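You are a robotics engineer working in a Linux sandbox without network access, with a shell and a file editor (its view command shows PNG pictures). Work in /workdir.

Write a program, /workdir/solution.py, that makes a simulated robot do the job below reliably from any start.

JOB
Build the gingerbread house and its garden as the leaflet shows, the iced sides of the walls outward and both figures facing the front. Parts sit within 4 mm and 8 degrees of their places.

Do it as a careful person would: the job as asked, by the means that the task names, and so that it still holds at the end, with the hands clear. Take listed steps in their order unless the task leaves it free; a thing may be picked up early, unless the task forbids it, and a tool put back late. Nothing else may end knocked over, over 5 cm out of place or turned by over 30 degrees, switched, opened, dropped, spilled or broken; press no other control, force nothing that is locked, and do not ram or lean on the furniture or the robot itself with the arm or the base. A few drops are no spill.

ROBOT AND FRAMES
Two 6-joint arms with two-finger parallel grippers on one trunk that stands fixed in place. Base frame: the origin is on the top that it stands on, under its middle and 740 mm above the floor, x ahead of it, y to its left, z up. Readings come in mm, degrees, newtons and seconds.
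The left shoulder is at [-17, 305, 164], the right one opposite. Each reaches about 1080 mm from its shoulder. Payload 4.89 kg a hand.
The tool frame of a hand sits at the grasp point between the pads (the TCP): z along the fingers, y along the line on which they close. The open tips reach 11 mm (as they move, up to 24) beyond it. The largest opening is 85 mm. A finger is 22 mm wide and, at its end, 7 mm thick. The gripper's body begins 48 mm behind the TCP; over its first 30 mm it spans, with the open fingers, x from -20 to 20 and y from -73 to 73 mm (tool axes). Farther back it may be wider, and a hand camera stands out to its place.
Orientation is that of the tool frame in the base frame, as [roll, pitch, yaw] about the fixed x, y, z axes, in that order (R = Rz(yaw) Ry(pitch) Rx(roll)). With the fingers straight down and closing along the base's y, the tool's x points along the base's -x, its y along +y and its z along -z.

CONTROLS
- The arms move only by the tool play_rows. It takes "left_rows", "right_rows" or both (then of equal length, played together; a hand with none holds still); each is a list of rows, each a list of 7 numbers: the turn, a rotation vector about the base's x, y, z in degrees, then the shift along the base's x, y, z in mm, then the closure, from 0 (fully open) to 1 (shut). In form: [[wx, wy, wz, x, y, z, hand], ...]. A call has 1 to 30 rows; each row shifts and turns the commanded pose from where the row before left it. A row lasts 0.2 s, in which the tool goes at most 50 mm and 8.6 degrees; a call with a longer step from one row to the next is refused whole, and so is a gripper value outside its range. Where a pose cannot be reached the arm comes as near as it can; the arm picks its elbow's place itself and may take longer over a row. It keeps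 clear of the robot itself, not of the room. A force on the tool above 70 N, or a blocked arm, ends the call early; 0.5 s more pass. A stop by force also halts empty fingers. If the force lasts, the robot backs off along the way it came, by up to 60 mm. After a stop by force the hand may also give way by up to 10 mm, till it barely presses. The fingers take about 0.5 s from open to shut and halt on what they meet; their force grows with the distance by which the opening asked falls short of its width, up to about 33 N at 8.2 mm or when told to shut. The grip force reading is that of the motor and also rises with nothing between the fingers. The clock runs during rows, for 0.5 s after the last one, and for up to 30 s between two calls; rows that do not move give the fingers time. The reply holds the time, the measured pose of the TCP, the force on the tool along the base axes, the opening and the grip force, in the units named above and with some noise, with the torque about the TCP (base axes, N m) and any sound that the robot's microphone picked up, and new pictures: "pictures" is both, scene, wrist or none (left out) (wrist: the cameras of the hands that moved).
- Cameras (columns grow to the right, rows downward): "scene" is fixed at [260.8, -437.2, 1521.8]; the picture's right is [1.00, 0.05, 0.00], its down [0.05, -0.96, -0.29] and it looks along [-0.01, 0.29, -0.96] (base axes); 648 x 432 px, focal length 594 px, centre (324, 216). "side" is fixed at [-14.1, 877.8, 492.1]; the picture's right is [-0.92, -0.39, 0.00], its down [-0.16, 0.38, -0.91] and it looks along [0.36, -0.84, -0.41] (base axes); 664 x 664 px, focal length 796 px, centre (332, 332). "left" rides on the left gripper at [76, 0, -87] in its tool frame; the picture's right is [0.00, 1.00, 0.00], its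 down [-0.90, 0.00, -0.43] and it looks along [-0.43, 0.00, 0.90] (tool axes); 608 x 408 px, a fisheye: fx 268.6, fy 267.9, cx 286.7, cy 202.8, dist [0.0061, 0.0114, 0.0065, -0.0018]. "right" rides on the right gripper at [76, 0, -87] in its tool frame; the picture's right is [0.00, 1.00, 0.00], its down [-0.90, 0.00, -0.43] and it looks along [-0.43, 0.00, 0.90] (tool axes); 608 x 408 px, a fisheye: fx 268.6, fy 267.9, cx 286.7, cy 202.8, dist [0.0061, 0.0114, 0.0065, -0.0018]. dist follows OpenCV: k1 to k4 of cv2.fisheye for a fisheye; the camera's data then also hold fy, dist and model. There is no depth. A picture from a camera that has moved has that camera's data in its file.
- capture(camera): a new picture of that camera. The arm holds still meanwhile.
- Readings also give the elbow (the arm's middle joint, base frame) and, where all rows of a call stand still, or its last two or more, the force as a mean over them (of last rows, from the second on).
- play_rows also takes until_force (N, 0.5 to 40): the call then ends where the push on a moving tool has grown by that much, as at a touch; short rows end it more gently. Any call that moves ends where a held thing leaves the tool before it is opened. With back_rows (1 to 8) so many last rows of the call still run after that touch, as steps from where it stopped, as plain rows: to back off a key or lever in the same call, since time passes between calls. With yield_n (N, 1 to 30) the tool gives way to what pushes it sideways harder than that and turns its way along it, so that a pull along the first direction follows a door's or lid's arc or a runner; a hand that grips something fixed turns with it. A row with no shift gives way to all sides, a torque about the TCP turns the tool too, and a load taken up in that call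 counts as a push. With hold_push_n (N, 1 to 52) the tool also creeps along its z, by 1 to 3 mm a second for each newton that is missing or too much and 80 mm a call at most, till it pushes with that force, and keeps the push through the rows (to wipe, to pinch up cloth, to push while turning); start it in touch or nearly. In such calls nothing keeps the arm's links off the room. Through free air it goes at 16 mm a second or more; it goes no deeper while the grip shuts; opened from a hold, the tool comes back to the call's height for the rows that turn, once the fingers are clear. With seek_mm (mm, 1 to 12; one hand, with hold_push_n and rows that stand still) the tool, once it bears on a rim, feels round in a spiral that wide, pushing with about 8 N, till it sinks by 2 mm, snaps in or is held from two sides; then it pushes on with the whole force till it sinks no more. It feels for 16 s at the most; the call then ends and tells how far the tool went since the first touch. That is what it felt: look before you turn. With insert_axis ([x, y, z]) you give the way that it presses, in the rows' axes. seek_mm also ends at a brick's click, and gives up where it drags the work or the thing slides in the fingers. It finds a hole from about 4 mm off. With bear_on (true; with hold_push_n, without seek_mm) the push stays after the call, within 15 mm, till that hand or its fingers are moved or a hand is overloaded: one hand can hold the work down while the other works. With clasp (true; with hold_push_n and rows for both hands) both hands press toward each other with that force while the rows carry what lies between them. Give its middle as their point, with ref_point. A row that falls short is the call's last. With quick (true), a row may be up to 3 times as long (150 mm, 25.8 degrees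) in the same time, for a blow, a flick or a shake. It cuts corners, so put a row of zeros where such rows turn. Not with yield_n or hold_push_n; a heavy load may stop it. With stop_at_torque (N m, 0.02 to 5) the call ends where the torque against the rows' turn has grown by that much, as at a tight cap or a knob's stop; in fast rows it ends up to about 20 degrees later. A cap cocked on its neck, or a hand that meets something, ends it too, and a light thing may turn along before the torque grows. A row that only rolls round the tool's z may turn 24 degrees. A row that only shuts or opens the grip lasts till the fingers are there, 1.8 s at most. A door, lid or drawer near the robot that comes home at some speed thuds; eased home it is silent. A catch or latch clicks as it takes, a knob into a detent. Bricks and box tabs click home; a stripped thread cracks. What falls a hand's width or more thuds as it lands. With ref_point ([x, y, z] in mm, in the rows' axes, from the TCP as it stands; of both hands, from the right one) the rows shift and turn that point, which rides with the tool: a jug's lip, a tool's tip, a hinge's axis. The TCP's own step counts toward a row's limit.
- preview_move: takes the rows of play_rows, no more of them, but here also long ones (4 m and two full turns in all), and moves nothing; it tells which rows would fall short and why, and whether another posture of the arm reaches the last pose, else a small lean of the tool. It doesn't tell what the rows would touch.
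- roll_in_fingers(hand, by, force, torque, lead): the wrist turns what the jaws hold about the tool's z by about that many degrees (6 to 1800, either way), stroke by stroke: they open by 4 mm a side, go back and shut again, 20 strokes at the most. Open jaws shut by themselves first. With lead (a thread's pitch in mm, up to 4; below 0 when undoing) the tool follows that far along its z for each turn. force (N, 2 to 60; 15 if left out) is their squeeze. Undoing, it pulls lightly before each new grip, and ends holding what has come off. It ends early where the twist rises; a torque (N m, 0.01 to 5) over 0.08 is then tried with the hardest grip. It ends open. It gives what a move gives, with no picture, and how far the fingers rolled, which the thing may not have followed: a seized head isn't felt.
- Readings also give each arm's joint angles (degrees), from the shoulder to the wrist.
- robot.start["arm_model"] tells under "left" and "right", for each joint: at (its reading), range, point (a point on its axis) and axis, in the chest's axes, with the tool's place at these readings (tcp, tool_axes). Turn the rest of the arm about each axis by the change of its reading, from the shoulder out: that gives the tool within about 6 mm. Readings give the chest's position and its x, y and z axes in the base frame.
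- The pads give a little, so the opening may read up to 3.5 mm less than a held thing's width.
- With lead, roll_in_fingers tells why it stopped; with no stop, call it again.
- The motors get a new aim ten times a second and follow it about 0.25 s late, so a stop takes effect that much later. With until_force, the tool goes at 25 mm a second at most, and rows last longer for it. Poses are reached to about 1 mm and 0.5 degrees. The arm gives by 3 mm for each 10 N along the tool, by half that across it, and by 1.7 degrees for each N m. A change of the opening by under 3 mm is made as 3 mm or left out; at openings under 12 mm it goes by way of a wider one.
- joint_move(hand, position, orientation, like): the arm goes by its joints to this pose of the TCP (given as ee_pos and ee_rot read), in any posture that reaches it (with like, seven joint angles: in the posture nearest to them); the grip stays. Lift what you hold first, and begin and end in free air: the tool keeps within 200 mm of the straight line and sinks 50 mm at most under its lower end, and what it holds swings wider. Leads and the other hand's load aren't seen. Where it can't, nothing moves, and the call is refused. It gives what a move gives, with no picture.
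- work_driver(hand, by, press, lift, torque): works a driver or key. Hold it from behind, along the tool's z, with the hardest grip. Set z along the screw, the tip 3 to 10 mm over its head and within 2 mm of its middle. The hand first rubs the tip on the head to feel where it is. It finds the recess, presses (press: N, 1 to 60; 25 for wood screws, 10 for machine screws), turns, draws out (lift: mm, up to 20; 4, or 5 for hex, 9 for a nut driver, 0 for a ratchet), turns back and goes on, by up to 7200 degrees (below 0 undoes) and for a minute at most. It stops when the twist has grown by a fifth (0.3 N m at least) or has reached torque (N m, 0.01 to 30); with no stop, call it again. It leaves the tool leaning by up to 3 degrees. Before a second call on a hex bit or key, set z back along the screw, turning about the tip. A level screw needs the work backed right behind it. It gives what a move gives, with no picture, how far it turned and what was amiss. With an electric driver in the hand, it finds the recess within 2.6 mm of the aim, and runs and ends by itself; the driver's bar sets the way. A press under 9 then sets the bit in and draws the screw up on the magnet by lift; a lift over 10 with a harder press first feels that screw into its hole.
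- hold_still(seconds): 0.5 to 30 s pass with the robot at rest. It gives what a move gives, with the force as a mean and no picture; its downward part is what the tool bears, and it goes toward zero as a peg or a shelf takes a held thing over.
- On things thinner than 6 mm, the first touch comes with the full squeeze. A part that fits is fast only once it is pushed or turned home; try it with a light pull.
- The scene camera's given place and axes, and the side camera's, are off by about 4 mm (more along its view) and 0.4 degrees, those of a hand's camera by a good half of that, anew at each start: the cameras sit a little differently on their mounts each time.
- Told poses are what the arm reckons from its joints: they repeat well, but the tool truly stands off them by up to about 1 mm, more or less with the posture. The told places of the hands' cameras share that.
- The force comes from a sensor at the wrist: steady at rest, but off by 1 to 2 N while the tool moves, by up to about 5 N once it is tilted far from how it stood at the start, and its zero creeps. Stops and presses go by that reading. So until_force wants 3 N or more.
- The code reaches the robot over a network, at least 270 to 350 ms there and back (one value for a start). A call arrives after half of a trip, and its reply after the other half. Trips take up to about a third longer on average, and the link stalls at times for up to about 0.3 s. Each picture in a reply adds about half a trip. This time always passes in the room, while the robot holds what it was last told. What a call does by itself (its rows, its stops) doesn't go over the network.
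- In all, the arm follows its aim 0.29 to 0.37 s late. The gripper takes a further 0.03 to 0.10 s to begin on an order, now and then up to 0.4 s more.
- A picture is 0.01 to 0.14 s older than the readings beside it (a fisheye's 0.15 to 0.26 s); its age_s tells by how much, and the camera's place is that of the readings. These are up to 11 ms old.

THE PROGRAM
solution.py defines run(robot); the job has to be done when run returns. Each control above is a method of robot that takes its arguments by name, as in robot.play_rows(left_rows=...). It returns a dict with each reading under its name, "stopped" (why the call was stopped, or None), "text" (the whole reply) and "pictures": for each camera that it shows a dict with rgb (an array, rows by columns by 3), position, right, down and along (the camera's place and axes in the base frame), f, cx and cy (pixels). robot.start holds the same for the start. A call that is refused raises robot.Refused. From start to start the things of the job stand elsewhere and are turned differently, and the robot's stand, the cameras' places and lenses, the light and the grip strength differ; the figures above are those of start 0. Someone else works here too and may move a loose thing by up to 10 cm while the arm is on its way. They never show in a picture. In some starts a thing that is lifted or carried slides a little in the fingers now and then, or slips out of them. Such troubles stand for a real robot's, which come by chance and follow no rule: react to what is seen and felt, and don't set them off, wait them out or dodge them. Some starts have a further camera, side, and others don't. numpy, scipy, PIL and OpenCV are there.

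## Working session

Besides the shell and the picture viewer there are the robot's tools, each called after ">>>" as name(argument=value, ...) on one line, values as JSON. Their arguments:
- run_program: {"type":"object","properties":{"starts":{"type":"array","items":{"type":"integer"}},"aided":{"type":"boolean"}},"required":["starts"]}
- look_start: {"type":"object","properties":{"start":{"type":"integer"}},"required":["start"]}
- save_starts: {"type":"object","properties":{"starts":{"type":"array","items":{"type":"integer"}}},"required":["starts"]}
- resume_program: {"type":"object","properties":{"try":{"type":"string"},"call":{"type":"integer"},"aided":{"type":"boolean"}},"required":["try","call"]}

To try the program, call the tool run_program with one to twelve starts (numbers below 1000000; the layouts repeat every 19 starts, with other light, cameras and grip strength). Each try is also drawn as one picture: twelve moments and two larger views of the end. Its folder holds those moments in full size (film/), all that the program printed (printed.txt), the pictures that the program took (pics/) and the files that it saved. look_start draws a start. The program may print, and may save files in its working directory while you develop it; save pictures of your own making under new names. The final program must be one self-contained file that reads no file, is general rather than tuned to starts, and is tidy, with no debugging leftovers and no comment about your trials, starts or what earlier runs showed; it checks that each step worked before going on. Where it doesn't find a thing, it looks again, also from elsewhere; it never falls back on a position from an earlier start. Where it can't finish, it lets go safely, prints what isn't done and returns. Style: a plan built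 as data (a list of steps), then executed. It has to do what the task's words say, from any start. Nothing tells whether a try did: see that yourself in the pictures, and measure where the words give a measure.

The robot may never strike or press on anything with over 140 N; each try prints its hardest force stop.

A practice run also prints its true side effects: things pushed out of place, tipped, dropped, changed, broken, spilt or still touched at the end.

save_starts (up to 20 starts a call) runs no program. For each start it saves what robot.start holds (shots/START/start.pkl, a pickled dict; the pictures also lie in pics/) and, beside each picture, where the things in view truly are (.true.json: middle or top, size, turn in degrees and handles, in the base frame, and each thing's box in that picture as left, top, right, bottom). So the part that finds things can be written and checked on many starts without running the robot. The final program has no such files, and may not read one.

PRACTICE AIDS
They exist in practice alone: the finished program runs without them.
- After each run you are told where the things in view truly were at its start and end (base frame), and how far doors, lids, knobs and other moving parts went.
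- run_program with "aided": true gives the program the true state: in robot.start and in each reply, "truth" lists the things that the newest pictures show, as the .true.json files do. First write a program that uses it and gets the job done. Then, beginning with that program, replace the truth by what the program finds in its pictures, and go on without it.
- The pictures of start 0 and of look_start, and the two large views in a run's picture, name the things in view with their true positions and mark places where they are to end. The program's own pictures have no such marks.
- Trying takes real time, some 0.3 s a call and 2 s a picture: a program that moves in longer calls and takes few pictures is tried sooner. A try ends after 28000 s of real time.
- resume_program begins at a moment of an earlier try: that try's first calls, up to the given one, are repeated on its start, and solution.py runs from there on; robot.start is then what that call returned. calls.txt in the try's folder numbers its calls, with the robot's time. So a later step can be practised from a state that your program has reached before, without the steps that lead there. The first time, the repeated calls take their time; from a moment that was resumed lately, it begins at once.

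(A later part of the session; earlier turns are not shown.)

>>> run_program(starts=[50,51,52,53,54,55,56,57,58,59,60,61], aided=true)

```text
start 50: the program ran to its end; ended at 848 s after 273 calls; force stops 0; side effects: none; picture: runs/024_start50/film.png
truly, at the start (base frame, mm): iced house board middle [309.0, 101.0, 13.0], turned -91.0 degrees; gingerbread gable middle [403.0, 336.0, 60.0], turned -95.0 degrees; gingerbread gable middle [410.0, -136.0, 60.0], turned -89.0 degrees; gingerbread wall middle [355.0, 318.0, 36.0], turned -95.0 degrees; gingerbread wall middle [363.0, -115.0, 36.0], turned -89.0 degrees; forked tree half middle [362.0, 402.0, 38.0], turned -95.0 degrees; forked tree half middle [366.0, -199.0, 38.0], turned -89.0 degrees; pointed tree half middle [412.0, 448.0, 46.0], turned -95.0 degrees; pointed tree half middle [413.0, -248.0, 46.0], turned -89.0 degrees; gingerbread man middle [367.0, 463.0, 40.0], turned -95.0 degrees; snowman biscuit middle [367.0, -261.0, 41.0], turned -89.0 degrees; biscuit fence middle [262.0, 456.0, 26.0], turned -95.0 degrees; biscuit fence middle [263.0, -247.0, 26.0], turned -89.0 degrees; gingerbread roof panel middle [222.0, 330.0, 20.0], turned -21.0 degrees; lollipop middle [223.0, 451.0, 18.0], turned 124.0 degrees; gingerbread roof panel middle [256.0, -136.0, 20.0], turned -89.0 degrees
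truly, at the end (base frame, mm): iced house board middle [309.0, 101.0, 13.0], turned -91.0 degrees; gingerbread gable middle [393.0, 100.0, 64.0], turned 90.0 degrees; gingerbread gable middle [425.0, -56.0, 18.0], turned -85.0 degrees; gingerbread wall middle [355.0, 318.0, 36.0], turned -95.0 degrees; gingerbread wall middle [403.0, 336.0, 36.0], turned -94.0 degrees; forked tree half middle [362.0, 402.0, 38.0], turned -95.0 degrees; forked tree half middle [366.0, -199.0, 38.0], turned -89.0 degrees; pointed tree half middle [412.0, 448.0, 46.0], turned -95.0 degrees; pointed tree half middle [413.0, -248.0, 46.0], turned -89.0 degrees; gingerbread man middle [367.0, 463.0, 40.0], turned -95.0 degrees; snowman biscuit middle [367.0, -261.0, 41.0], turned -89.0 degrees; biscuit fence middle [262.0, 456.0, 26.0], turned -95.0 degrees; biscuit fence middle [263.0, -247.0, 26.0], turned -89.0 degrees; gingerbread roof panel middle [222.0, 330.0, 20.0], turned -21.0 degrees; lollipop middle [223.0, 451.0, 18.0], turned 124.0 degrees; gingerbread roof panel middle [256.0, -136.0, 20.0], turned -89.0 degrees
front gable: the gable has slipped out of the fingers
front gable: there is no way to bring the front gable to its place
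front gable: there is no way to bring the front gable to its place
front gable: there is no way to bring the front gable to its place
front gable: there is no way to bring the front gable to its place
front gable: there is no way to bring the front gable to its place
front gable: there is no way to bring the front gable to its place
front gable: there is no way to bring the front gable to its place
front gable: there is no way to bring the front gable to its place
front gable: there is no way to bring the front gable to its place
front gable: there is no way to bring the front gable to its place
Not done: front gable, left wall, right wall, left roof panel, right roof panel, candy stick, left forked tree half, right forked tree half, left pointed tree half, right pointed tree half, gingerbread man, snowman, orange lollipop, purple lollipop, left fence, right fence

start 51: the program ran to its end; ended at 1124 s after 434 calls; force stops 0; side effects: none; picture: runs/024_start51/film.png
truly, at the start (base frame, mm): iced house board middle [297.0, 102.0, 13.0], turned -90.0 degrees; gingerbread gable middle [391.0, 341.0, 60.0], turned -93.0 degrees; gingerbread gable middle [385.0, -133.0, 60.0], turned -90.0 degrees; gingerbread wall middle [344.0, 321.0, 36.0], turned -93.0 degrees; gingerbread wall middle [339.0, -111.0, 36.0], turned -90.0 degrees; forked tree half middle [348.0, 405.0, 38.0], turned -93.0 degrees; forked tree half middle [339.0, -195.0, 38.0], turned -90.0 degrees; pointed tree half middle [396.0, 453.0, 46.0], turned -93.0 degrees; pointed tree half middle [385.0, -245.0, 46.0], turned -90.0 degrees; gingerbread man middle [351.0, 467.0, 40.0], turned -93.0 degrees; snowman biscuit middle [339.0, -257.0, 41.0], turned -90.0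 degrees; biscuit fence middle [246.0, 456.0, 26.0], turned -93.0 degrees; biscuit fence middle [235.0, -240.0, 26.0], turned -90.0 degrees; gingerbread roof panel middle [237.0, 345.0, 20.0], turned -93.0 degrees; lollipop middle [285.0, 486.0, 18.0], turned -53.0 degrees; gingerbread roof panel middle [231.0, -128.0, 20.0], turned -90.0 degrees
truly, at the end (base frame, mm): iced house board middle [297.0, 102.0, 13.0], turned -90.0 degrees; gingerbread gable middle [457.0, 355.0, 8.0], turned -89.0 degrees; gingerbread gable middle [381.0, 103.0, 64.0], turned 91.0 degrees; gingerbread wall middle [397.0, 453.0, 52.0], turned 169.0 degrees; gingerbread wall middle [339.0, -111.0, 36.0], turned -90.0 degrees; forked tree half middle [348.0, 405.0, 38.0], turned -93.0 degrees; forked tree half middle [339.0, -195.0, 38.0], turned -90.0 degrees; pointed tree half middle [385.0, -133.0, 46.0], turned -91.0 degrees; pointed tree half middle [385.0, -245.0, 46.0], turned -90.0 degrees; gingerbread man middle [351.0, 467.0, 40.0], turned -93.0 degrees; snowman biscuit middle [339.0, -257.0, 41.0], turned -90.0 degrees; biscuit fence middle [247.0, 456.0, 26.0], turned -93.0 degrees; biscuit fence middle [235.0, -240.0, 26.0], turned -90.0 degrees; gingerbread roof panel middle [237.0, 345.0, 20.0], turned -93.0 degrees; lollipop middle [284.0, 486.0, 19.0], turned -52.0 degrees; gingerbread roof panel middle [231.0, -128.0, 20.0], turned -90.0 degrees
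back gable: the gable has slipped out of the fingers
Not done: front gable, left wall, right wall, left roof panel, right roof panel, candy stick, left forked tree half, right forked tree half, left pointed tree half, right pointed tree half, gingerbread man, snowman, orange lollipop, purple lollipop, left fence, right fence

start 52: the program ran to its end; ended at 2871 s after 881 calls; force stops 0; side effects: none; picture: runs/024_start52/film.png
truly, at the start (base frame, mm): iced house board middle [255.0, 150.0, 13.0], turned -90.0 degrees; gingerbread gable middle [347.0, 393.0, 60.0], turned -90.0 degrees; gingerbread gable middle [345.0, -95.0, 60.0], turned -90.0 degrees; gingerbread wall middle [301.0, 371.0, 36.0], turned -90.0 degrees; gingerbread wall middle [299.0, -73.0, 36.0], turned -90.0 degrees; forked tree half middle [301.0, 455.0, 38.0], turned -90.0 degrees; forked tree half middle [299.0, -157.0, 38.0], turned -90.0 degrees; pointed tree half middle [347.0, 505.0, 46.0], turned -90.0 degrees; pointed tree half middle [345.0, -207.0, 46.0], turned -90.0 degrees; gingerbread man middle [301.0, 517.0, 40.0], turned -90.0 degrees; snowman biscuit middle [299.0, -219.0, 41.0], turned -90.0 degrees; biscuit fence middle [197.0, 501.0, 26.0], turned -90.0 degrees; biscuit fence middle [195.0, -203.0, 26.0], turned -90.0 degrees; gingerbread roof panel middle [231.0, 387.0, 20.0], turned 89.0 degrees; lollipop middle [249.0, 509.0, 37.0], turned -90.0 degrees; gingerbread roof panel middle [191.0, -91.0, 20.0], turned -90.0 degrees
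truly, at the end (base frame, mm): iced house board middle [255.0, 152.0, 13.0], turned -90.0 degrees; gingerbread gable middle [339.0, 153.0, 64.0], turned 90.0 degrees; gingerbread gable middle [237.0, 153.0, 64.0], turned -90.0 degrees; gingerbread wall middle [290.0, 199.0, 40.0], turned 180.0 degrees; gingerbread wall middle [290.0, 105.0, 40.0], turned 0.0 degrees; forked tree half middle [306.0, 260.0, 42.0], turned 180.0 degrees; forked tree half middle [307.0, 44.0, 42.0], turned 180.0 degrees; pointed tree half middle [306.0, 260.0, 50.0], turned -90.0 degrees; pointed tree half middle [307.0, 44.0, 50.0], turned -89.0 degrees; gingerbread man middle [324.0, 445.0, 28.0], turned -94.0 degrees; snowman biscuit middle [299.0, -219.0, 41.0], turned -90.0 degrees; biscuit fence middle [197.0, 501.0, 26.0], turned -90.0 degrees; biscuit fence middle [195.0, -203.0, 26.0], turned -90.0 degrees; gingerbread roof panel middle [277.0, 116.0, 100.0], turned 180.0 degrees; lollipop middle [248.0, 509.0, 37.0], turned -90.0 degrees; gingerbread roof panel middle [286.0, 190.0, 100.0], turned 0.0 degrees
front gable: the gable has slipped out of the fingers
right wall: the wall does not sit in the fingers as it did
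right wall: the wall has shifted too far in the fingers
right roof panel: the roof panel has slipped out of the fingers
right forked tree half: the forked tree half has slipped out of the fingers
right forked tree half: the forked tree half does not go into its place
right forked tree half: the forked tree half has slipped out of the fingers
left pointed tree half: the board is not where it was
gingerbread man: the gingerbread man has slipped out of the fingers
gingerbread man: the gingerbread man is not where it seemed to be
gingerbread man: the gingerbread man is not where it seemed to be
gingerbread man: the gingerbread man is not where it seemed to be
gingerbread man: the gingerbread man is not where it seemed to be
gingerbread man: the gingerbread man is not where it seemed to be
gingerbread man: the gingerbread man is not where it seemed to be
gingerbread man: the gingerbread man is not where it seemed to be
gingerbread man: the gingerbread man is not where it seemed to be
gingerbread man: the gingerbread man is not where it seemed to be
gingerbread man: the gingerbread man is not where it seemed to be
gingerbread man: the gingerbread man is not where it seemed to be
Not done: gingerbread man, snowman, orange lollipop, purple lollipop, left fence, right fence

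start 53: the program ran to its end; ended at 3003 s after 1041 calls; force stops 0; side effects: none; picture: runs/024_start53/film.png
truly, at the start (base frame, mm): iced house board middle [305.0, 100.0, 13.0], turned -90.0 degrees; gingerbread gable middle [381.0, 346.0, 60.0], turned -87.0 degrees; gingerbread gable middle [397.0, -143.0, 60.0], turned -90.0 degrees; gingerbread wall middle [336.0, 322.0, 36.0], turned -87.0 degrees; gingerbread wall middle [351.0, -121.0, 36.0], turned -90.0 degrees; forked tree half middle [332.0, 406.0, 38.0], turned -87.0 degrees; forked tree half middle [351.0, -205.0, 38.0], turned -90.0 degrees; pointed tree half middle [376.0, 458.0, 46.0], turned -87.0 degrees; pointed tree half middle [397.0, -255.0, 46.0], turned -90.0 degrees; gingerbread man middle [329.0, 468.0, 40.0], turned -87.0 degrees; snowman biscuit middle [351.0, -267.0, 41.0], turned -90.0 degrees; biscuit fence middle [226.0, 448.0, 26.0], turned -87.0 degrees; biscuit fence middle [247.0, -251.0, 26.0], turned -90.0 degrees; gingerbread roof panel middle [227.0, 335.0, 20.0], turned -87.0 degrees; lollipop middle [198.0, 503.0, 7.0], turned 106.0 degrees; gingerbread roof panel middle [243.0, -139.0, 20.0], turned -90.0 degrees
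truly, at the end (base frame, mm): iced house board middle [305.0, 100.0, 13.0], turned -90.0 degrees; gingerbread gable middle [390.0, 100.0, 64.0], turned 90.0 degrees; gingerbread gable middle [293.0, 100.0, 64.0], turned -90.0 degrees; gingerbread wall middle [341.0, 147.0, 40.0], turned 180.0 degrees; gingerbread wall middle [341.0, 54.0, 40.0], turned 0.0 degrees; forked tree half middle [357.0, 208.0, 42.0], turned 0.0 degrees; forked tree half middle [358.0, -8.0, 42.0], turned 0.0 degrees; pointed tree half middle [357.0, 207.0, 50.0], turned -90.0 degrees; pointed tree half middle [358.0, -7.0, 50.0], turned -90.0 degrees; gingerbread man middle [247.0, 134.0, 44.0], turned -90.0 degrees; snowman biscuit middle [247.0, 60.0, 45.0], turned -90.0 degrees; biscuit fence middle [215.0, 4.0, 30.0], turned -90.0 degrees; biscuit fence middle [215.0, 195.0, 30.0], turned 90.0 degrees; gingerbread roof panel middle [341.0, 63.0, 100.0], turned -180.0 degrees; lollipop middle [271.0, 210.0, 41.0], turned -101.0 degrees; gingerbread roof panel middle [341.0, 137.0, 100.0], turned -180.0 degrees
candy stick: the candy stick has slipped out of the fingers
gingerbread man: the gingerbread man has slipped out of the fingers
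gingerbread man: the fingers did not get hold of the gingerbread man
gingerbread man: the fingers did not get hold of the gingerbread man
right fence: the fence has slipped out of the fingers
purple lollipop: the purple lollipop has slipped out of the fingers
The house and its garden are built.

start 54: the program ran to its end; ended at 2844 s after 992 calls; force stops 0; side effects: none; picture: runs/024_start54/film.png
truly, at the start (base frame, mm): iced house board middle [285.0, 97.0, 13.0], turned -87.0 degrees; gingerbread gable middle [381.0, 337.0, 60.0], turned -92.0 degrees; gingerbread gable middle [397.0, -143.0, 60.0], turned -90.0 degrees; gingerbread wall middle [334.0, 316.0, 36.0], turned -92.0 degrees; gingerbread wall middle [351.0, -121.0, 36.0], turned -90.0 degrees; forked tree half middle [337.0, 400.0, 38.0], turned -92.0 degrees; forked tree half middle [351.0, -205.0, 38.0], turned -90.0 degrees; pointed tree half middle [384.0, 449.0, 46.0], turned -92.0 degrees; pointed tree half middle [397.0, -255.0, 46.0], turned -90.0 degrees; gingerbread man middle [339.0, 462.0, 40.0], turned -92.0 degrees; snowman biscuit middle [351.0, -267.0, 41.0], turned -90.0 degrees; biscuit fence middle [234.0, 450.0, 26.0], turned -92.0 degrees; biscuit fence middle [247.0, -251.0, 26.0], turned -90.0 degrees; gingerbread roof panel middle [227.0, 338.0, 20.0], turned -92.0 degrees; lollipop middle [286.0, 456.0, 37.0], turned -92.0 degrees; gingerbread roof panel middle [243.0, -139.0, 20.0], turned -90.0 degrees
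truly, at the end (base frame, mm): iced house board middle [285.0, 97.0, 13.0], turned -87.0 degrees; gingerbread gable middle [370.0, 102.0, 64.0], turned 93.0 degrees; gingerbread gable middle [273.0, 97.0, 64.0], turned -87.0 degrees; gingerbread wall middle [324.0, 53.0, 40.0], turned -177.0 degrees; gingerbread wall middle [319.0, 146.0, 40.0], turned -176.0 degrees; forked tree half middle [331.0, 208.0, 42.0], turned -177.0 degrees; forked tree half middle [344.0, -7.0, 42.0], turned 4.0 degrees; pointed tree half middle [331.0, 208.0, 50.0], turned 94.0 degrees; pointed tree half middle [343.0, -7.0, 50.0], turned -87.0 degrees; gingerbread man middle [225.0, 128.0, 44.0], turned -86.0 degrees; snowman biscuit middle [230.0, 53.0, 45.0], turned -86.0 degrees; biscuit fence middle [201.0, -4.0, 30.0], turned 93.0 degrees; biscuit fence middle [190.0, 187.0, 30.0], turned -86.0 degrees; gingerbread roof panel middle [323.0, 63.0, 100.0], turned -177.0 degrees; lollipop middle [246.0, 202.0, 41.0], turned 93.0 degrees; gingerbread roof panel middle [320.0, 136.0, 100.0], turned 3.0 degrees
left wall: the wall has slipped out of the fingers
snowman: the snowman has slipped out of the fingers
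left fence: the fence has slipped out of the fingers
The house and its garden are built.

start 55: the program ran to its end; ended at 2311 s after 847 calls; force stops 0; side effects: none; picture: runs/024_start55/film.png
truly, at the start (base frame, mm): iced house board middle [305.0, 150.0, 13.0], turned -92.0 degrees; gingerbread gable middle [405.0, 389.0, 60.0], turned -93.0 degrees; gingerbread gable middle [397.0, -93.0, 60.0], turned -90.0 degrees; gingerbread wall middle [358.0, 369.0, 36.0], turned -93.0 degrees; gingerbread wall middle [351.0, -71.0, 36.0], turned -90.0 degrees; forked tree half middle [362.0, 453.0, 38.0], turned -93.0 degrees; forked tree half middle [351.0, -155.0, 38.0], turned -90.0 degrees; pointed tree half middle [411.0, 500.0, 46.0], turned -93.0 degrees; pointed tree half middle [397.0, -205.0, 46.0], turned -90.0 degrees; gingerbread man middle [365.0, 515.0, 40.0], turned -93.0 degrees; snowman biscuit middle [351.0, -217.0, 41.0], turned -90.0 degrees; biscuit fence middle [261.0, 504.0, 26.0], turned -93.0 degrees; biscuit fence middle [247.0, -201.0, 26.0], turned -90.0 degrees; gingerbread roof panel middle [251.0, 392.0, 20.0], turned -93.0 degrees; lollipop middle [153.0, 510.0, 7.0], turned -148.0 degrees; gingerbread roof panel middle [243.0, -89.0, 20.0], turned -90.0 degrees
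truly, at the end (base frame, mm): iced house board middle [305.0, 150.0, 13.0], turned -92.0 degrees; gingerbread gable middle [389.0, 146.0, 64.0], turned 88.0 degrees; gingerbread gable middle [293.0, 150.0, 64.0], turned -92.0 degrees; gingerbread wall middle [343.0, 195.0, 40.0], turned 178.0 degrees; gingerbread wall middle [340.0, 102.0, 40.0], turned -2.0 degrees; forked tree half middle [361.0, 255.0, 42.0], turned -2.0 degrees; forked tree half middle [354.0, 40.0, 42.0], turned -2.0 degrees; pointed tree half middle [354.0, 40.0, 50.0], turned 87.0 degrees; pointed tree half middle [361.0, 256.0, 50.0], turned -92.0 degrees; gingerbread man middle [248.0, 186.0, 44.0], turned -92.0 degrees; snowman biscuit middle [246.0, 111.0, 45.0], turned -92.0 degrees; biscuit fence middle [218.0, 248.0, 30.0], turned 88.0 degrees; biscuit fence middle [212.0, 57.0, 30.0], turned -92.0 degrees; gingerbread roof panel middle [340.0, 111.0, 100.0], turned -2.0 degrees; lollipop middle [277.0, 258.0, 41.0], turned 140.0 degrees; gingerbread roof panel middle [343.0, 185.0, 100.0], turned -2.0 degrees
candy stick: the candy stick has slipped out of the fingers
right forked tree half: the forked tree half has slipped out of the fingers
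right forked tree half: there is no way to bring the right forked tree half to its place
right fence: the fence has slipped out of the fingers
right fence: there is no room to grasp the fence
right fence: there is no room to grasp the fence
right fence: there is no room to grasp the fence
The house and its garden are built.

start 56: the program ran to its end; ended at 1036 s after 282 calls; force stops 0; side effects: none; picture: runs/024_start56/film.png
truly, at the start (base frame, mm): iced house board middle [305.0, 100.0, 13.0], turned -90.0 degrees; gingerbread gable middle [413.0, 342.0, 60.0], turned -91.0 degrees; gingerbread gable middle [397.0, -143.0, 60.0], turned -90.0 degrees; gingerbread wall middle [366.0, 321.0, 36.0], turned -91.0 degrees; gingerbread wall middle [351.0, -121.0, 36.0], turned -90.0 degrees; forked tree half middle [368.0, 405.0, 38.0], turned -91.0 degrees; forked tree half middle [351.0, -205.0, 38.0], turned -90.0 degrees; pointed tree half middle [415.0, 454.0, 46.0], turned -91.0 degrees; pointed tree half middle [397.0, -255.0, 46.0], turned -90.0 degrees; gingerbread man middle [369.0, 467.0, 40.0], turned -91.0 degrees; snowman biscuit middle [351.0, -267.0, 41.0], turned -90.0 degrees; biscuit fence middle [265.0, 453.0, 26.0], turned -91.0 degrees; biscuit fence middle [247.0, -251.0, 26.0], turned -90.0 degrees; gingerbread roof panel middle [247.0, 330.0, 20.0], turned -180.0 degrees; lollipop middle [309.0, 480.0, 18.0], turned 114.0 degrees; gingerbread roof panel middle [243.0, -139.0, 20.0], turned -90.0 degrees
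truly, at the end (base frame, mm): iced house board middle [305.0, 100.0, 13.0], turned -90.0 degrees; gingerbread gable middle [389.0, 100.0, 64.0], turned 90.0 degrees; gingerbread gable middle [293.0, 100.0, 64.0], turned -90.0 degrees; gingerbread wall middle [404.0, 191.0, 20.0], turned -161.0 degrees; gingerbread wall middle [351.0, -121.0, 36.0], turned -90.0 degrees; forked tree half middle [368.0, 405.0, 38.0], turned -91.0 degrees; forked tree half middle [351.0, -205.0, 38.0], turned -90.0 degrees; pointed tree half middle [415.0, 454.0, 46.0], turned -91.0 degrees; pointed tree half middle [397.0, -255.0, 46.0], turned -90.0 degrees; gingerbread man middle [369.0, 467.0, 40.0], turned -91.0 degrees; snowman biscuit middle [351.0, -267.0, 41.0], turned -90.0 degrees; biscuit fence middle [265.0, 453.0, 26.0], turned -91.0 degrees; biscuit fence middle [247.0, -251.0, 26.0], turned -90.0 degrees; gingerbread roof panel middle [247.0, 330.0, 20.0], turned -180.0 degrees; lollipop middle [309.0, 480.0, 18.0], turned 114.0 degrees; gingerbread roof panel middle [243.0, -139.0, 20.0], turned -90.0 degrees
left wall: the wall has slipped out of the fingers
left wall: there is no way to bring the left wall to its place
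left wall: there is no way to bring the left wall to its place
left wall: there is no way to bring the left wall to its place
left wall: there is no way to bring the left wall to its place
left wall: there is no way to bring the left wall to its place
left wall: there is no way to bring the left wall to its place
left wall: there is no way to bring the left wall to its place
left wall: there is no way to bring the left wall to its place
left wall: there is no way to bring the left wall to its place
left wall: there is no way to bring the left wall to its place
left wall: there is no way to bring the left wall to its place
Not done: left wall, right wall, left roof panel, right roof panel, candy stick, left forked tree half, right forked tree half, left pointed tree half, right pointed tree half, gingerbread man, snowman, orange lollipop, purple lollipop, left fence, right fence

start 57: the program ran to its end; ended at 2913 s after 746 calls; force stops 0; side effects: none; picture: runs/024_start57/film.png
truly, at the start (base frame, mm): iced house board middle [269.0, 64.0, 13.0], turned -5.0 degrees; gingerbread gable middle [365.0, 278.0, 60.0], turned -92.0 degrees; gingerbread gable middle [335.0, -189.0, 60.0], turned -89.0 degrees; gingerbread wall middle [318.0, 258.0, 36.0], turned -92.0 degrees; gingerbread wall middle [289.0, -168.0, 36.0], turned -89.0 degrees; forked tree half middle [321.0, 342.0, 38.0], turned -92.0 degrees; forked tree half middle [289.0, -252.0, 38.0], turned -89.0 degrees; pointed tree half middle [369.0, 390.0, 46.0], turned -92.0 degrees; pointed tree half middle [336.0, -301.0, 46.0], turned -89.0 degrees; gingerbread man middle [323.0, 404.0, 40.0], turned -92.0 degrees; snowman biscuit middle [290.0, -314.0, 41.0],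 turned -89.0 degrees; biscuit fence middle [219.0, 391.0, 26.0], turned -92.0 degrees; biscuit fence middle [186.0, -299.0, 26.0], turned -89.0 degrees; gingerbread roof panel middle [211.0, 279.0, 20.0], turned -92.0 degrees; lollipop middle [263.0, 415.0, 18.0], turned 163.0 degrees; gingerbread roof panel middle [181.0, -187.0, 20.0], turned -89.0 degrees
truly, at the end (base frame, mm): iced house board middle [216.0, 86.0, 13.0], turned -9.0 degrees; gingerbread gable middle [230.0, 169.0, 64.0], turned 171.0 degrees; gingerbread gable middle [215.0, 73.0, 64.0], turned -9.0 degrees; gingerbread wall middle [173.0, 129.0, 40.0], turned -99.0 degrees; gingerbread wall middle [268.0, 114.0, 40.0], turned 81.0 degrees; forked tree half middle [321.0, 342.0, 38.0], turned -92.0 degrees; forked tree half middle [289.0, -252.0, 38.0], turned -89.0 degrees; pointed tree half middle [369.0, 390.0, 46.0], turned -92.0 degrees; pointed tree half middle [336.0, -301.0, 46.0], turned -89.0 degrees; gingerbread man middle [323.0, 404.0, 40.0], turned -92.0 degrees; snowman biscuit middle [290.0, -314.0, 41.0], turned -89.0 degrees; biscuit fence middle [219.0, 391.0, 26.0], turned -92.0 degrees; biscuit fence middle [186.0, -299.0, 26.0], turned -89.0 degrees; gingerbread roof panel middle [210.0, 123.0, 57.0], turned -9.0 degrees; lollipop middle [263.0, 415.0, 18.0], turned 163.0 degrees; gingerbread roof panel middle [181.0, -187.0, 20.0], turned -89.0 degrees
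back gable: the board is not where it was
left roof panel: the roof panel has slipped out of the fingers
left roof panel: the right arm cannot make way
left wall: the left arm cannot make way
left wall: the wall is not where it seemed to be
left wall: there is no way to bring the left wall to its place
left wall: there is no way to bring the left wall to its place
left wall: there is no way to bring the left wall to its place
left wall: there is no way to bring the left wall to its place
left wall: there is no way to bring the left wall to its place
left wall: there is no way to bring the left wall to its place
left wall: there is no way to bring the left wall to its place
left wall: there is no way to bring the left wall to its place
left wall: the right arm cannot make way
Not done: left wall, left roof panel, right roof panel, candy stick, left forked tree half, right forked tree half, left pointed tree half, right pointed tree half, gingerbread man, snowman, orange lollipop, purple lollipop, left fence, right fence

start 58: the program ran to its end; ended at 2884 s after 991 calls; force stops 0; side effects: none; picture: runs/024_start58/film.png
truly, at the start (base frame, mm): iced house board middle [247.0, 150.0, 13.0], turned -89.0 degrees; gingerbread gable middle [347.0, 384.0, 60.0], turned -92.0 degrees; gingerbread gable middle [347.0, -93.0, 60.0], turned -90.0 degrees; gingerbread wall middle [300.0, 364.0, 36.0], turned -92.0 degrees; gingerbread wall middle [301.0, -71.0, 36.0], turned -90.0 degrees; forked tree half middle [303.0, 448.0, 38.0], turned -92.0 degrees; forked tree half middle [301.0, -155.0, 38.0], turned -90.0 degrees; pointed tree half middle [351.0, 496.0, 46.0], turned -92.0 degrees; pointed tree half middle [347.0, -205.0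, 46.0], turned -90.0 degrees; gingerbread man middle [305.0, 510.0, 40.0], turned -92.0 degrees; snowman biscuit middle [301.0, -217.0, 41.0], turned -90.0 degrees; biscuit fence middle [201.0, 497.0, 26.0], turned -92.0 degrees; biscuit fence middle [197.0, -201.0, 26.0], turned -90.0 degrees; gingerbread roof panel middle [193.0, 386.0, 20.0], turned -92.0 degrees; lollipop middle [156.0, 541.0, 18.0], turned 27.0 degrees; gingerbread roof panel middle [193.0, -89.0, 20.0], turned -90.0 degrees
truly, at the end (base frame, mm): iced house board middle [247.0, 150.0, 13.0], turned -89.0 degrees; gingerbread gable middle [331.0, 150.0, 64.0], turned 91.0 degrees; gingerbread gable middle [235.0, 149.0, 64.0], turned -89.0 degrees; gingerbread wall middle [283.0, 197.0, 40.0], turned -179.0 degrees; gingerbread wall middle [284.0, 103.0, 40.0], turned 1.0 degrees; forked tree half middle [298.0, 258.0, 42.0], turned 1.0 degrees; forked tree half middle [300.0, 43.0, 42.0], turned 1.0 degrees; pointed tree half middle [298.0, 259.0, 50.0], turned 91.0 degrees; pointed tree half middle [300.0, 42.0, 50.0], turned -90.0 degrees; gingerbread man middle [188.0, 183.0, 44.0], turned -89.0 degrees; snowman biscuit middle [189.0, 109.0, 45.0], turned -90.0 degrees; biscuit fence middle [158.0, 53.0, 30.0], turned 90.0 degrees; biscuit fence middle [156.0, 244.0, 30.0], turned -89.0 degrees; gingerbread roof panel middle [283.0, 113.0, 100.0], turned 1.0 degrees; lollipop middle [213.0, 258.0, 41.0], turned -76.0 degrees; gingerbread roof panel middle [284.0, 187.0, 100.0], turned 1.0 degrees
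left roof panel: the roof panel has slipped out of the fingers
left roof panel: the roof panel has slipped out of the fingers
gingerbread man: the gingerbread man has slipped out of the fingers
gingerbread man: the fingers did not get hold of the gingerbread man
gingerbread man: there is no free way for the right arm
purple lollipop: it is not plain where the stem of the purple lollipop points
purple lollipop: it is not plain where the stem of the purple lollipop points
purple lollipop: it is not plain where the stem of the purple lollipop points
left fence: the fence has slipped out of the fingers
The house and its garden are built.

start 59: the program ran to its end; ended at 1581 s after 524 calls; force stops 0; side effects: none; picture: runs/024_start59/film.png
truly, at the start (base frame, mm): iced house board middle [255.0, 100.0, 13.0], turned -90.0 degrees; gingerbread gable middle [348.0, 333.0, 60.0], turned -93.0 degrees; gingerbread gable middle [347.0, -143.0, 60.0], turned -90.0 degrees; gingerbread wall middle [300.0, 314.0, 36.0], turned -93.0 degrees; gingerbread wall middle [301.0, -121.0, 36.0], turned -90.0 degrees; forked tree half middle [305.0, 398.0, 38.0], turned -93.0 degrees; forked tree half middle [301.0, -205.0, 38.0], turned -90.0 degrees; pointed tree half middle [353.0, 445.0, 46.0], turned -93.0 degrees; pointed tree half middle [347.0, -255.0, 46.0], turned -90.0 degrees; gingerbread man middle [308.0, 459.0, 40.0], turned -93.0 degrees; snowman biscuit middle [301.0, -267.0, 41.0], turned -90.0 degrees; biscuit fence middle [203.0, 449.0, 26.0], turned -93.0 degrees; biscuit fence middle [197.0, -251.0, 26.0], turned -90.0 degrees; gingerbread roof panel middle [194.0, 337.0, 20.0], turned -93.0 degrees; lollipop middle [255.0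, 454.0, 37.0], turned -93.0 degrees; gingerbread roof panel middle [176.0, -123.0, 20.0], turned -95.0 degrees
truly, at the end (base frame, mm): iced house board middle [255.0, 100.0, 13.0], turned -90.0 degrees; gingerbread gable middle [340.0, 99.0, 64.0], turned 90.0 degrees; gingerbread gable middle [243.0, 99.0, 64.0], turned -90.0 degrees; gingerbread wall middle [291.0, 147.0, 40.0], turned -180.0 degrees; gingerbread wall middle [291.0, 54.0, 40.0], turned 0.0 degrees; forked tree half middle [305.0, 398.0, 38.0], turned -93.0 degrees; forked tree half middle [301.0, -205.0, 38.0], turned -90.0 degrees; pointed tree half middle [353.0, 445.0, 46.0], turned -93.0 degrees; pointed tree half middle [347.0, -255.0, 46.0], turned -90.0 degrees; gingerbread man middle [308.0, 460.0, 40.0], turned -93.0 degrees; snowman biscuit middle [301.0, -267.0, 41.0], turned -90.0 degrees; biscuit fence middle [203.0, 449.0, 26.0], turned -93.0 degrees; biscuit fence middle [197.0, -251.0, 26.0], turned -90.0 degrees; gingerbread roof panel middle [513.0, -268.0, 12.0], turned -95.0 degrees; lollipop middle [255.0, 454.0, 37.0], turned -93.0 degrees; gingerbread roof panel middle [292.0, 136.0, 100.0], turned 180.0 degrees
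front gable: the gable has slipped out of the fingers
right roof panel: the roof panel has slipped out of the fingers
right roof panel: the roof panel is not where it seemed to be
right roof panel: the roof panel is not where it was
right roof panel: the roof panel is not where it was
right roof panel: the roof panel is not where it was
right roof panel: the roof panel is not where it was
right roof panel: the roof panel is not where it was
right roof panel: the roof panel does not sit in the fingers as it did
right roof panel: the roof panel does not sit in the fingers as it did
right roof panel: the roof panel does not sit in the fingers as it did
right roof panel: the roof panel does not sit in the fingers as it did
Not done: right roof panel, candy stick, left forked tree half, right forked tree half, left pointed tree half, right pointed tree half, gingerbread man, snowman, orange lollipop, purple lollipop, left fence, right fence

start 60: the program ran to its end; ended at 2483 s after 705 calls; force stops 0; side effects: none; picture: runs/024_start60/film.png
truly, at the start (base frame, mm): iced house board middle [303.0, 153.0, 13.0], turned -91.0 degrees; gingerbread gable middle [397.0, 393.0, 60.0], turned -90.0 degrees; gingerbread gable middle [400.0, -83.0, 60.0], turned -83.0 degrees; gingerbread wall middle [351.0, 371.0, 36.0], turned -90.0 degrees; gingerbread wall middle [351.0, -67.0, 36.0], turned -83.0 degrees; forked tree half middle [351.0, 455.0, 38.0], turned -90.0 degrees; forked tree half middle [361.0, -150.0, 38.0], turned -83.0 degrees; pointed tree half middle [397.0, 505.0, 46.0], turned -90.0 degrees; pointed tree half middle [413.0, -194.0, 46.0], turned -83.0 degrees; gingerbread man middle [351.0, 517.0, 40.0], turned -90.0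 degrees; snowman biscuit middle [369.0, -212.0, 41.0], turned -83.0 degrees; biscuit fence middle [247.0, 501.0, 26.0], turned -90.0 degrees; biscuit fence middle [263.0, -208.0, 26.0], turned -83.0 degrees; gingerbread roof panel middle [243.0, 389.0, 20.0], turned -90.0 degrees; lollipop middle [186.0, 481.0, 18.0], turned 80.0 degrees; gingerbread roof panel middle [246.0, -97.0, 20.0], turned -83.0 degrees
truly, at the end (base frame, mm): iced house board middle [303.0, 153.0, 13.0], turned -91.0 degrees; gingerbread gable middle [387.0, 152.0, 64.0], turned 89.0 degrees; gingerbread gable middle [291.0, 153.0, 64.0], turned -90.0 degrees; gingerbread wall middle [338.0, 103.0, 40.0], turned -1.0 degrees; gingerbread wall middle [340.0, 199.0, 40.0], turned 179.0 degrees; forked tree half middle [351.0, 455.0, 38.0], turned -90.0 degrees; forked tree half middle [361.0, -150.0, 38.0], turned -83.0 degrees; pointed tree half middle [397.0, 505.0, 46.0], turned -90.0 degrees; pointed tree half middle [413.0, -194.0, 46.0], turned -83.0 degrees; gingerbread man middle [351.0, 517.0, 40.0], turned -90.0 degrees; snowman biscuit middle [369.0, -212.0, 41.0], turned -83.0 degrees; biscuit fence middle [247.0, 501.0, 26.0], turned -90.0 degrees; biscuit fence middle [263.0, -208.0, 26.0], turned -83.0 degrees; gingerbread roof panel middle [243.0, 389.0, 20.0], turned -90.0 degrees; lollipop middle [187.0, 481.0, 18.0], turned 80.0 degrees; gingerbread roof panel middle [339.0, 141.0, 57.0], turned 89.0 degrees
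left wall: the wall has slipped out of the fingers
right wall: the right arm fell short
left roof panel: the roof panel has slipped out of the fingers
right wall: the wall is not where it seemed to be
right wall: the wall is not where it seemed to be
right wall: there is no way to bring the right wall to its place
right wall: there is no way to bring the right wall to its place
right wall: the wall is not where it seemed to be
right wall: the wall is not where it seemed to be
right wall: there is no way to bring the right wall to its place
Not done: right wall, left roof panel, right roof panel, candy stick, left forked tree half, right forked tree half, left pointed tree half, right pointed tree half, gingerbread man, snowman, orange lollipop, purple lollipop, left fence, right fence

start 61: the program ran to its end; ended at 2862 s after 864 calls; force stops 0; side effects: none; picture: runs/024_start61/film.png
truly, at the start (base frame, mm): iced house board middle [271.0, 123.0, 13.0], turned -175.0 degrees; gingerbread gable middle [346.0, 388.0, 60.0], turned -88.0 degrees; gingerbread gable middle [347.0, -93.0, 60.0], turned -90.0 degrees; gingerbread wall middle [301.0, 365.0, 36.0], turned -88.0 degrees; gingerbread wall middle [301.0, -71.0, 36.0], turned -90.0 degrees; forked tree half middle [298.0, 449.0, 38.0], turned -88.0 degrees; forked tree half middle [301.0, -155.0, 38.0], turned -90.0 degrees; pointed tree half middle [342.0, 500.0, 46.0], turned -88.0 degrees; pointed tree half middle [347.0, -205.0, 46.0], turned -90.0 degrees; gingerbread man middle [295.0, 511.0, 40.0], turned -88.0 degrees; snowman biscuit middle [301.0, -217.0, 41.0], turned -90.0 degrees; biscuit fence middle [192.0, 491.0, 26.0], turned -88.0 degrees; biscuit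 fence middle [197.0, -201.0, 26.0], turned -90.0 degrees; gingerbread roof panel middle [245.0, 332.0, 20.0], turned 94.0 degrees; lollipop middle [257.0, 546.0, 18.0], turned -21.0 degrees; gingerbread roof panel middle [193.0, -89.0, 20.0], turned -90.0 degrees
truly, at the end (base frame, mm): iced house board middle [271.0, 123.0, 13.0], turned -175.0 degrees; gingerbread gable middle [271.0, 136.0, 64.0], turned -175.0 degrees; gingerbread gable middle [279.0, 40.0, 64.0], turned 4.0 degrees; gingerbread wall middle [228.0, 85.0, 40.0], turned -85.0 degrees; gingerbread wall middle [320.0, 92.0, 40.0], turned 94.0 degrees; forked tree half middle [298.0, 449.0, 38.0], turned -88.0 degrees; forked tree half middle [301.0, -155.0, 38.0], turned -90.0 degrees; pointed tree half middle [342.0, 500.0, 46.0], turned -88.0 degrees; pointed tree half middle [347.0, -205.0, 46.0], turned -90.0 degrees; gingerbread man middle [295.0, 511.0, 40.0], turned -88.0 degrees; snowman biscuit middle [301.0, -217.0, 41.0], turned -90.0 degrees; biscuit fence middle [192.0, 491.0, 26.0], turned -88.0 degrees; biscuit fence middle [197.0, -201.0, 26.0], turned -90.0 degrees; gingerbread roof panel middle [312.0, 90.0, 100.0], turned -85.0 degrees; lollipop middle [256.0, 545.0, 19.0], turned -20.0 degrees; gingerbread roof panel middle [180.0, 0.0, 36.0], turned 0.0 degrees
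right wall: the wall has slipped out of the fingers
left roof panel: the roof panel has slipped out of the fingers
right roof panel: there is no way to bring the right roof panel to its place
right roof panel: there is no way to bring the right roof panel to its place
right roof panel: there is no way to bring the right roof panel to its place
right roof panel: there is no way to bring the right roof panel to its place
right roof panel: there is no way to bring the right roof panel to its place
right roof panel: there is no way to bring the right roof panel to its place
right roof panel: there is no way to bring the right roof panel to its place
right roof panel: there is no way to bring the right roof panel to its place
right roof panel: there is no way to bring the right roof panel to its place
right roof panel: there is no way to bring the right roof panel to its place
right roof panel: the right arm cannot make way
right roof panel: there is no way to bring the right roof panel to its place
Not done: right roof panel, candy stick, left forked tree half, right forked tree half, left pointed tree half, right pointed tree half, gingerbread man, snowman, orange lollipop, purple lollipop, left fence, right fence
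```

```bash
cd /workdir; ls; wc -l src/*.py; ls runs | tail -15; cat dev/build.sh
```

```text
__pycache__
dev
pics
runs
shots
solution.py
src
start0
tmp
    90 src/00_head.py
   135 src/10_solid.py
   172 src/20_kit.py
   200 src/25_plan.py
   307 src/30_vision.py
   139 src/35_search.py
   144 src/40_robot.py
   291 src/50_arm.py
   235 src/60_scene.py
   439 src/70_work.py
  2152 total
021_start46
022_start46
023_start42
024_start50
024_start51
024_start52
024_start53
024_start54
024_start55
024_start56
024_start57
024_start58
024_start59
024_start60
024_start61
#!/bin/bash
# usage: build.sh [extra files...]   (no args: the final program)
cd /workdir; cat src/*.py "$@" > solution.py; python3 -m py_compile solution.py && wc -l solution.py
```

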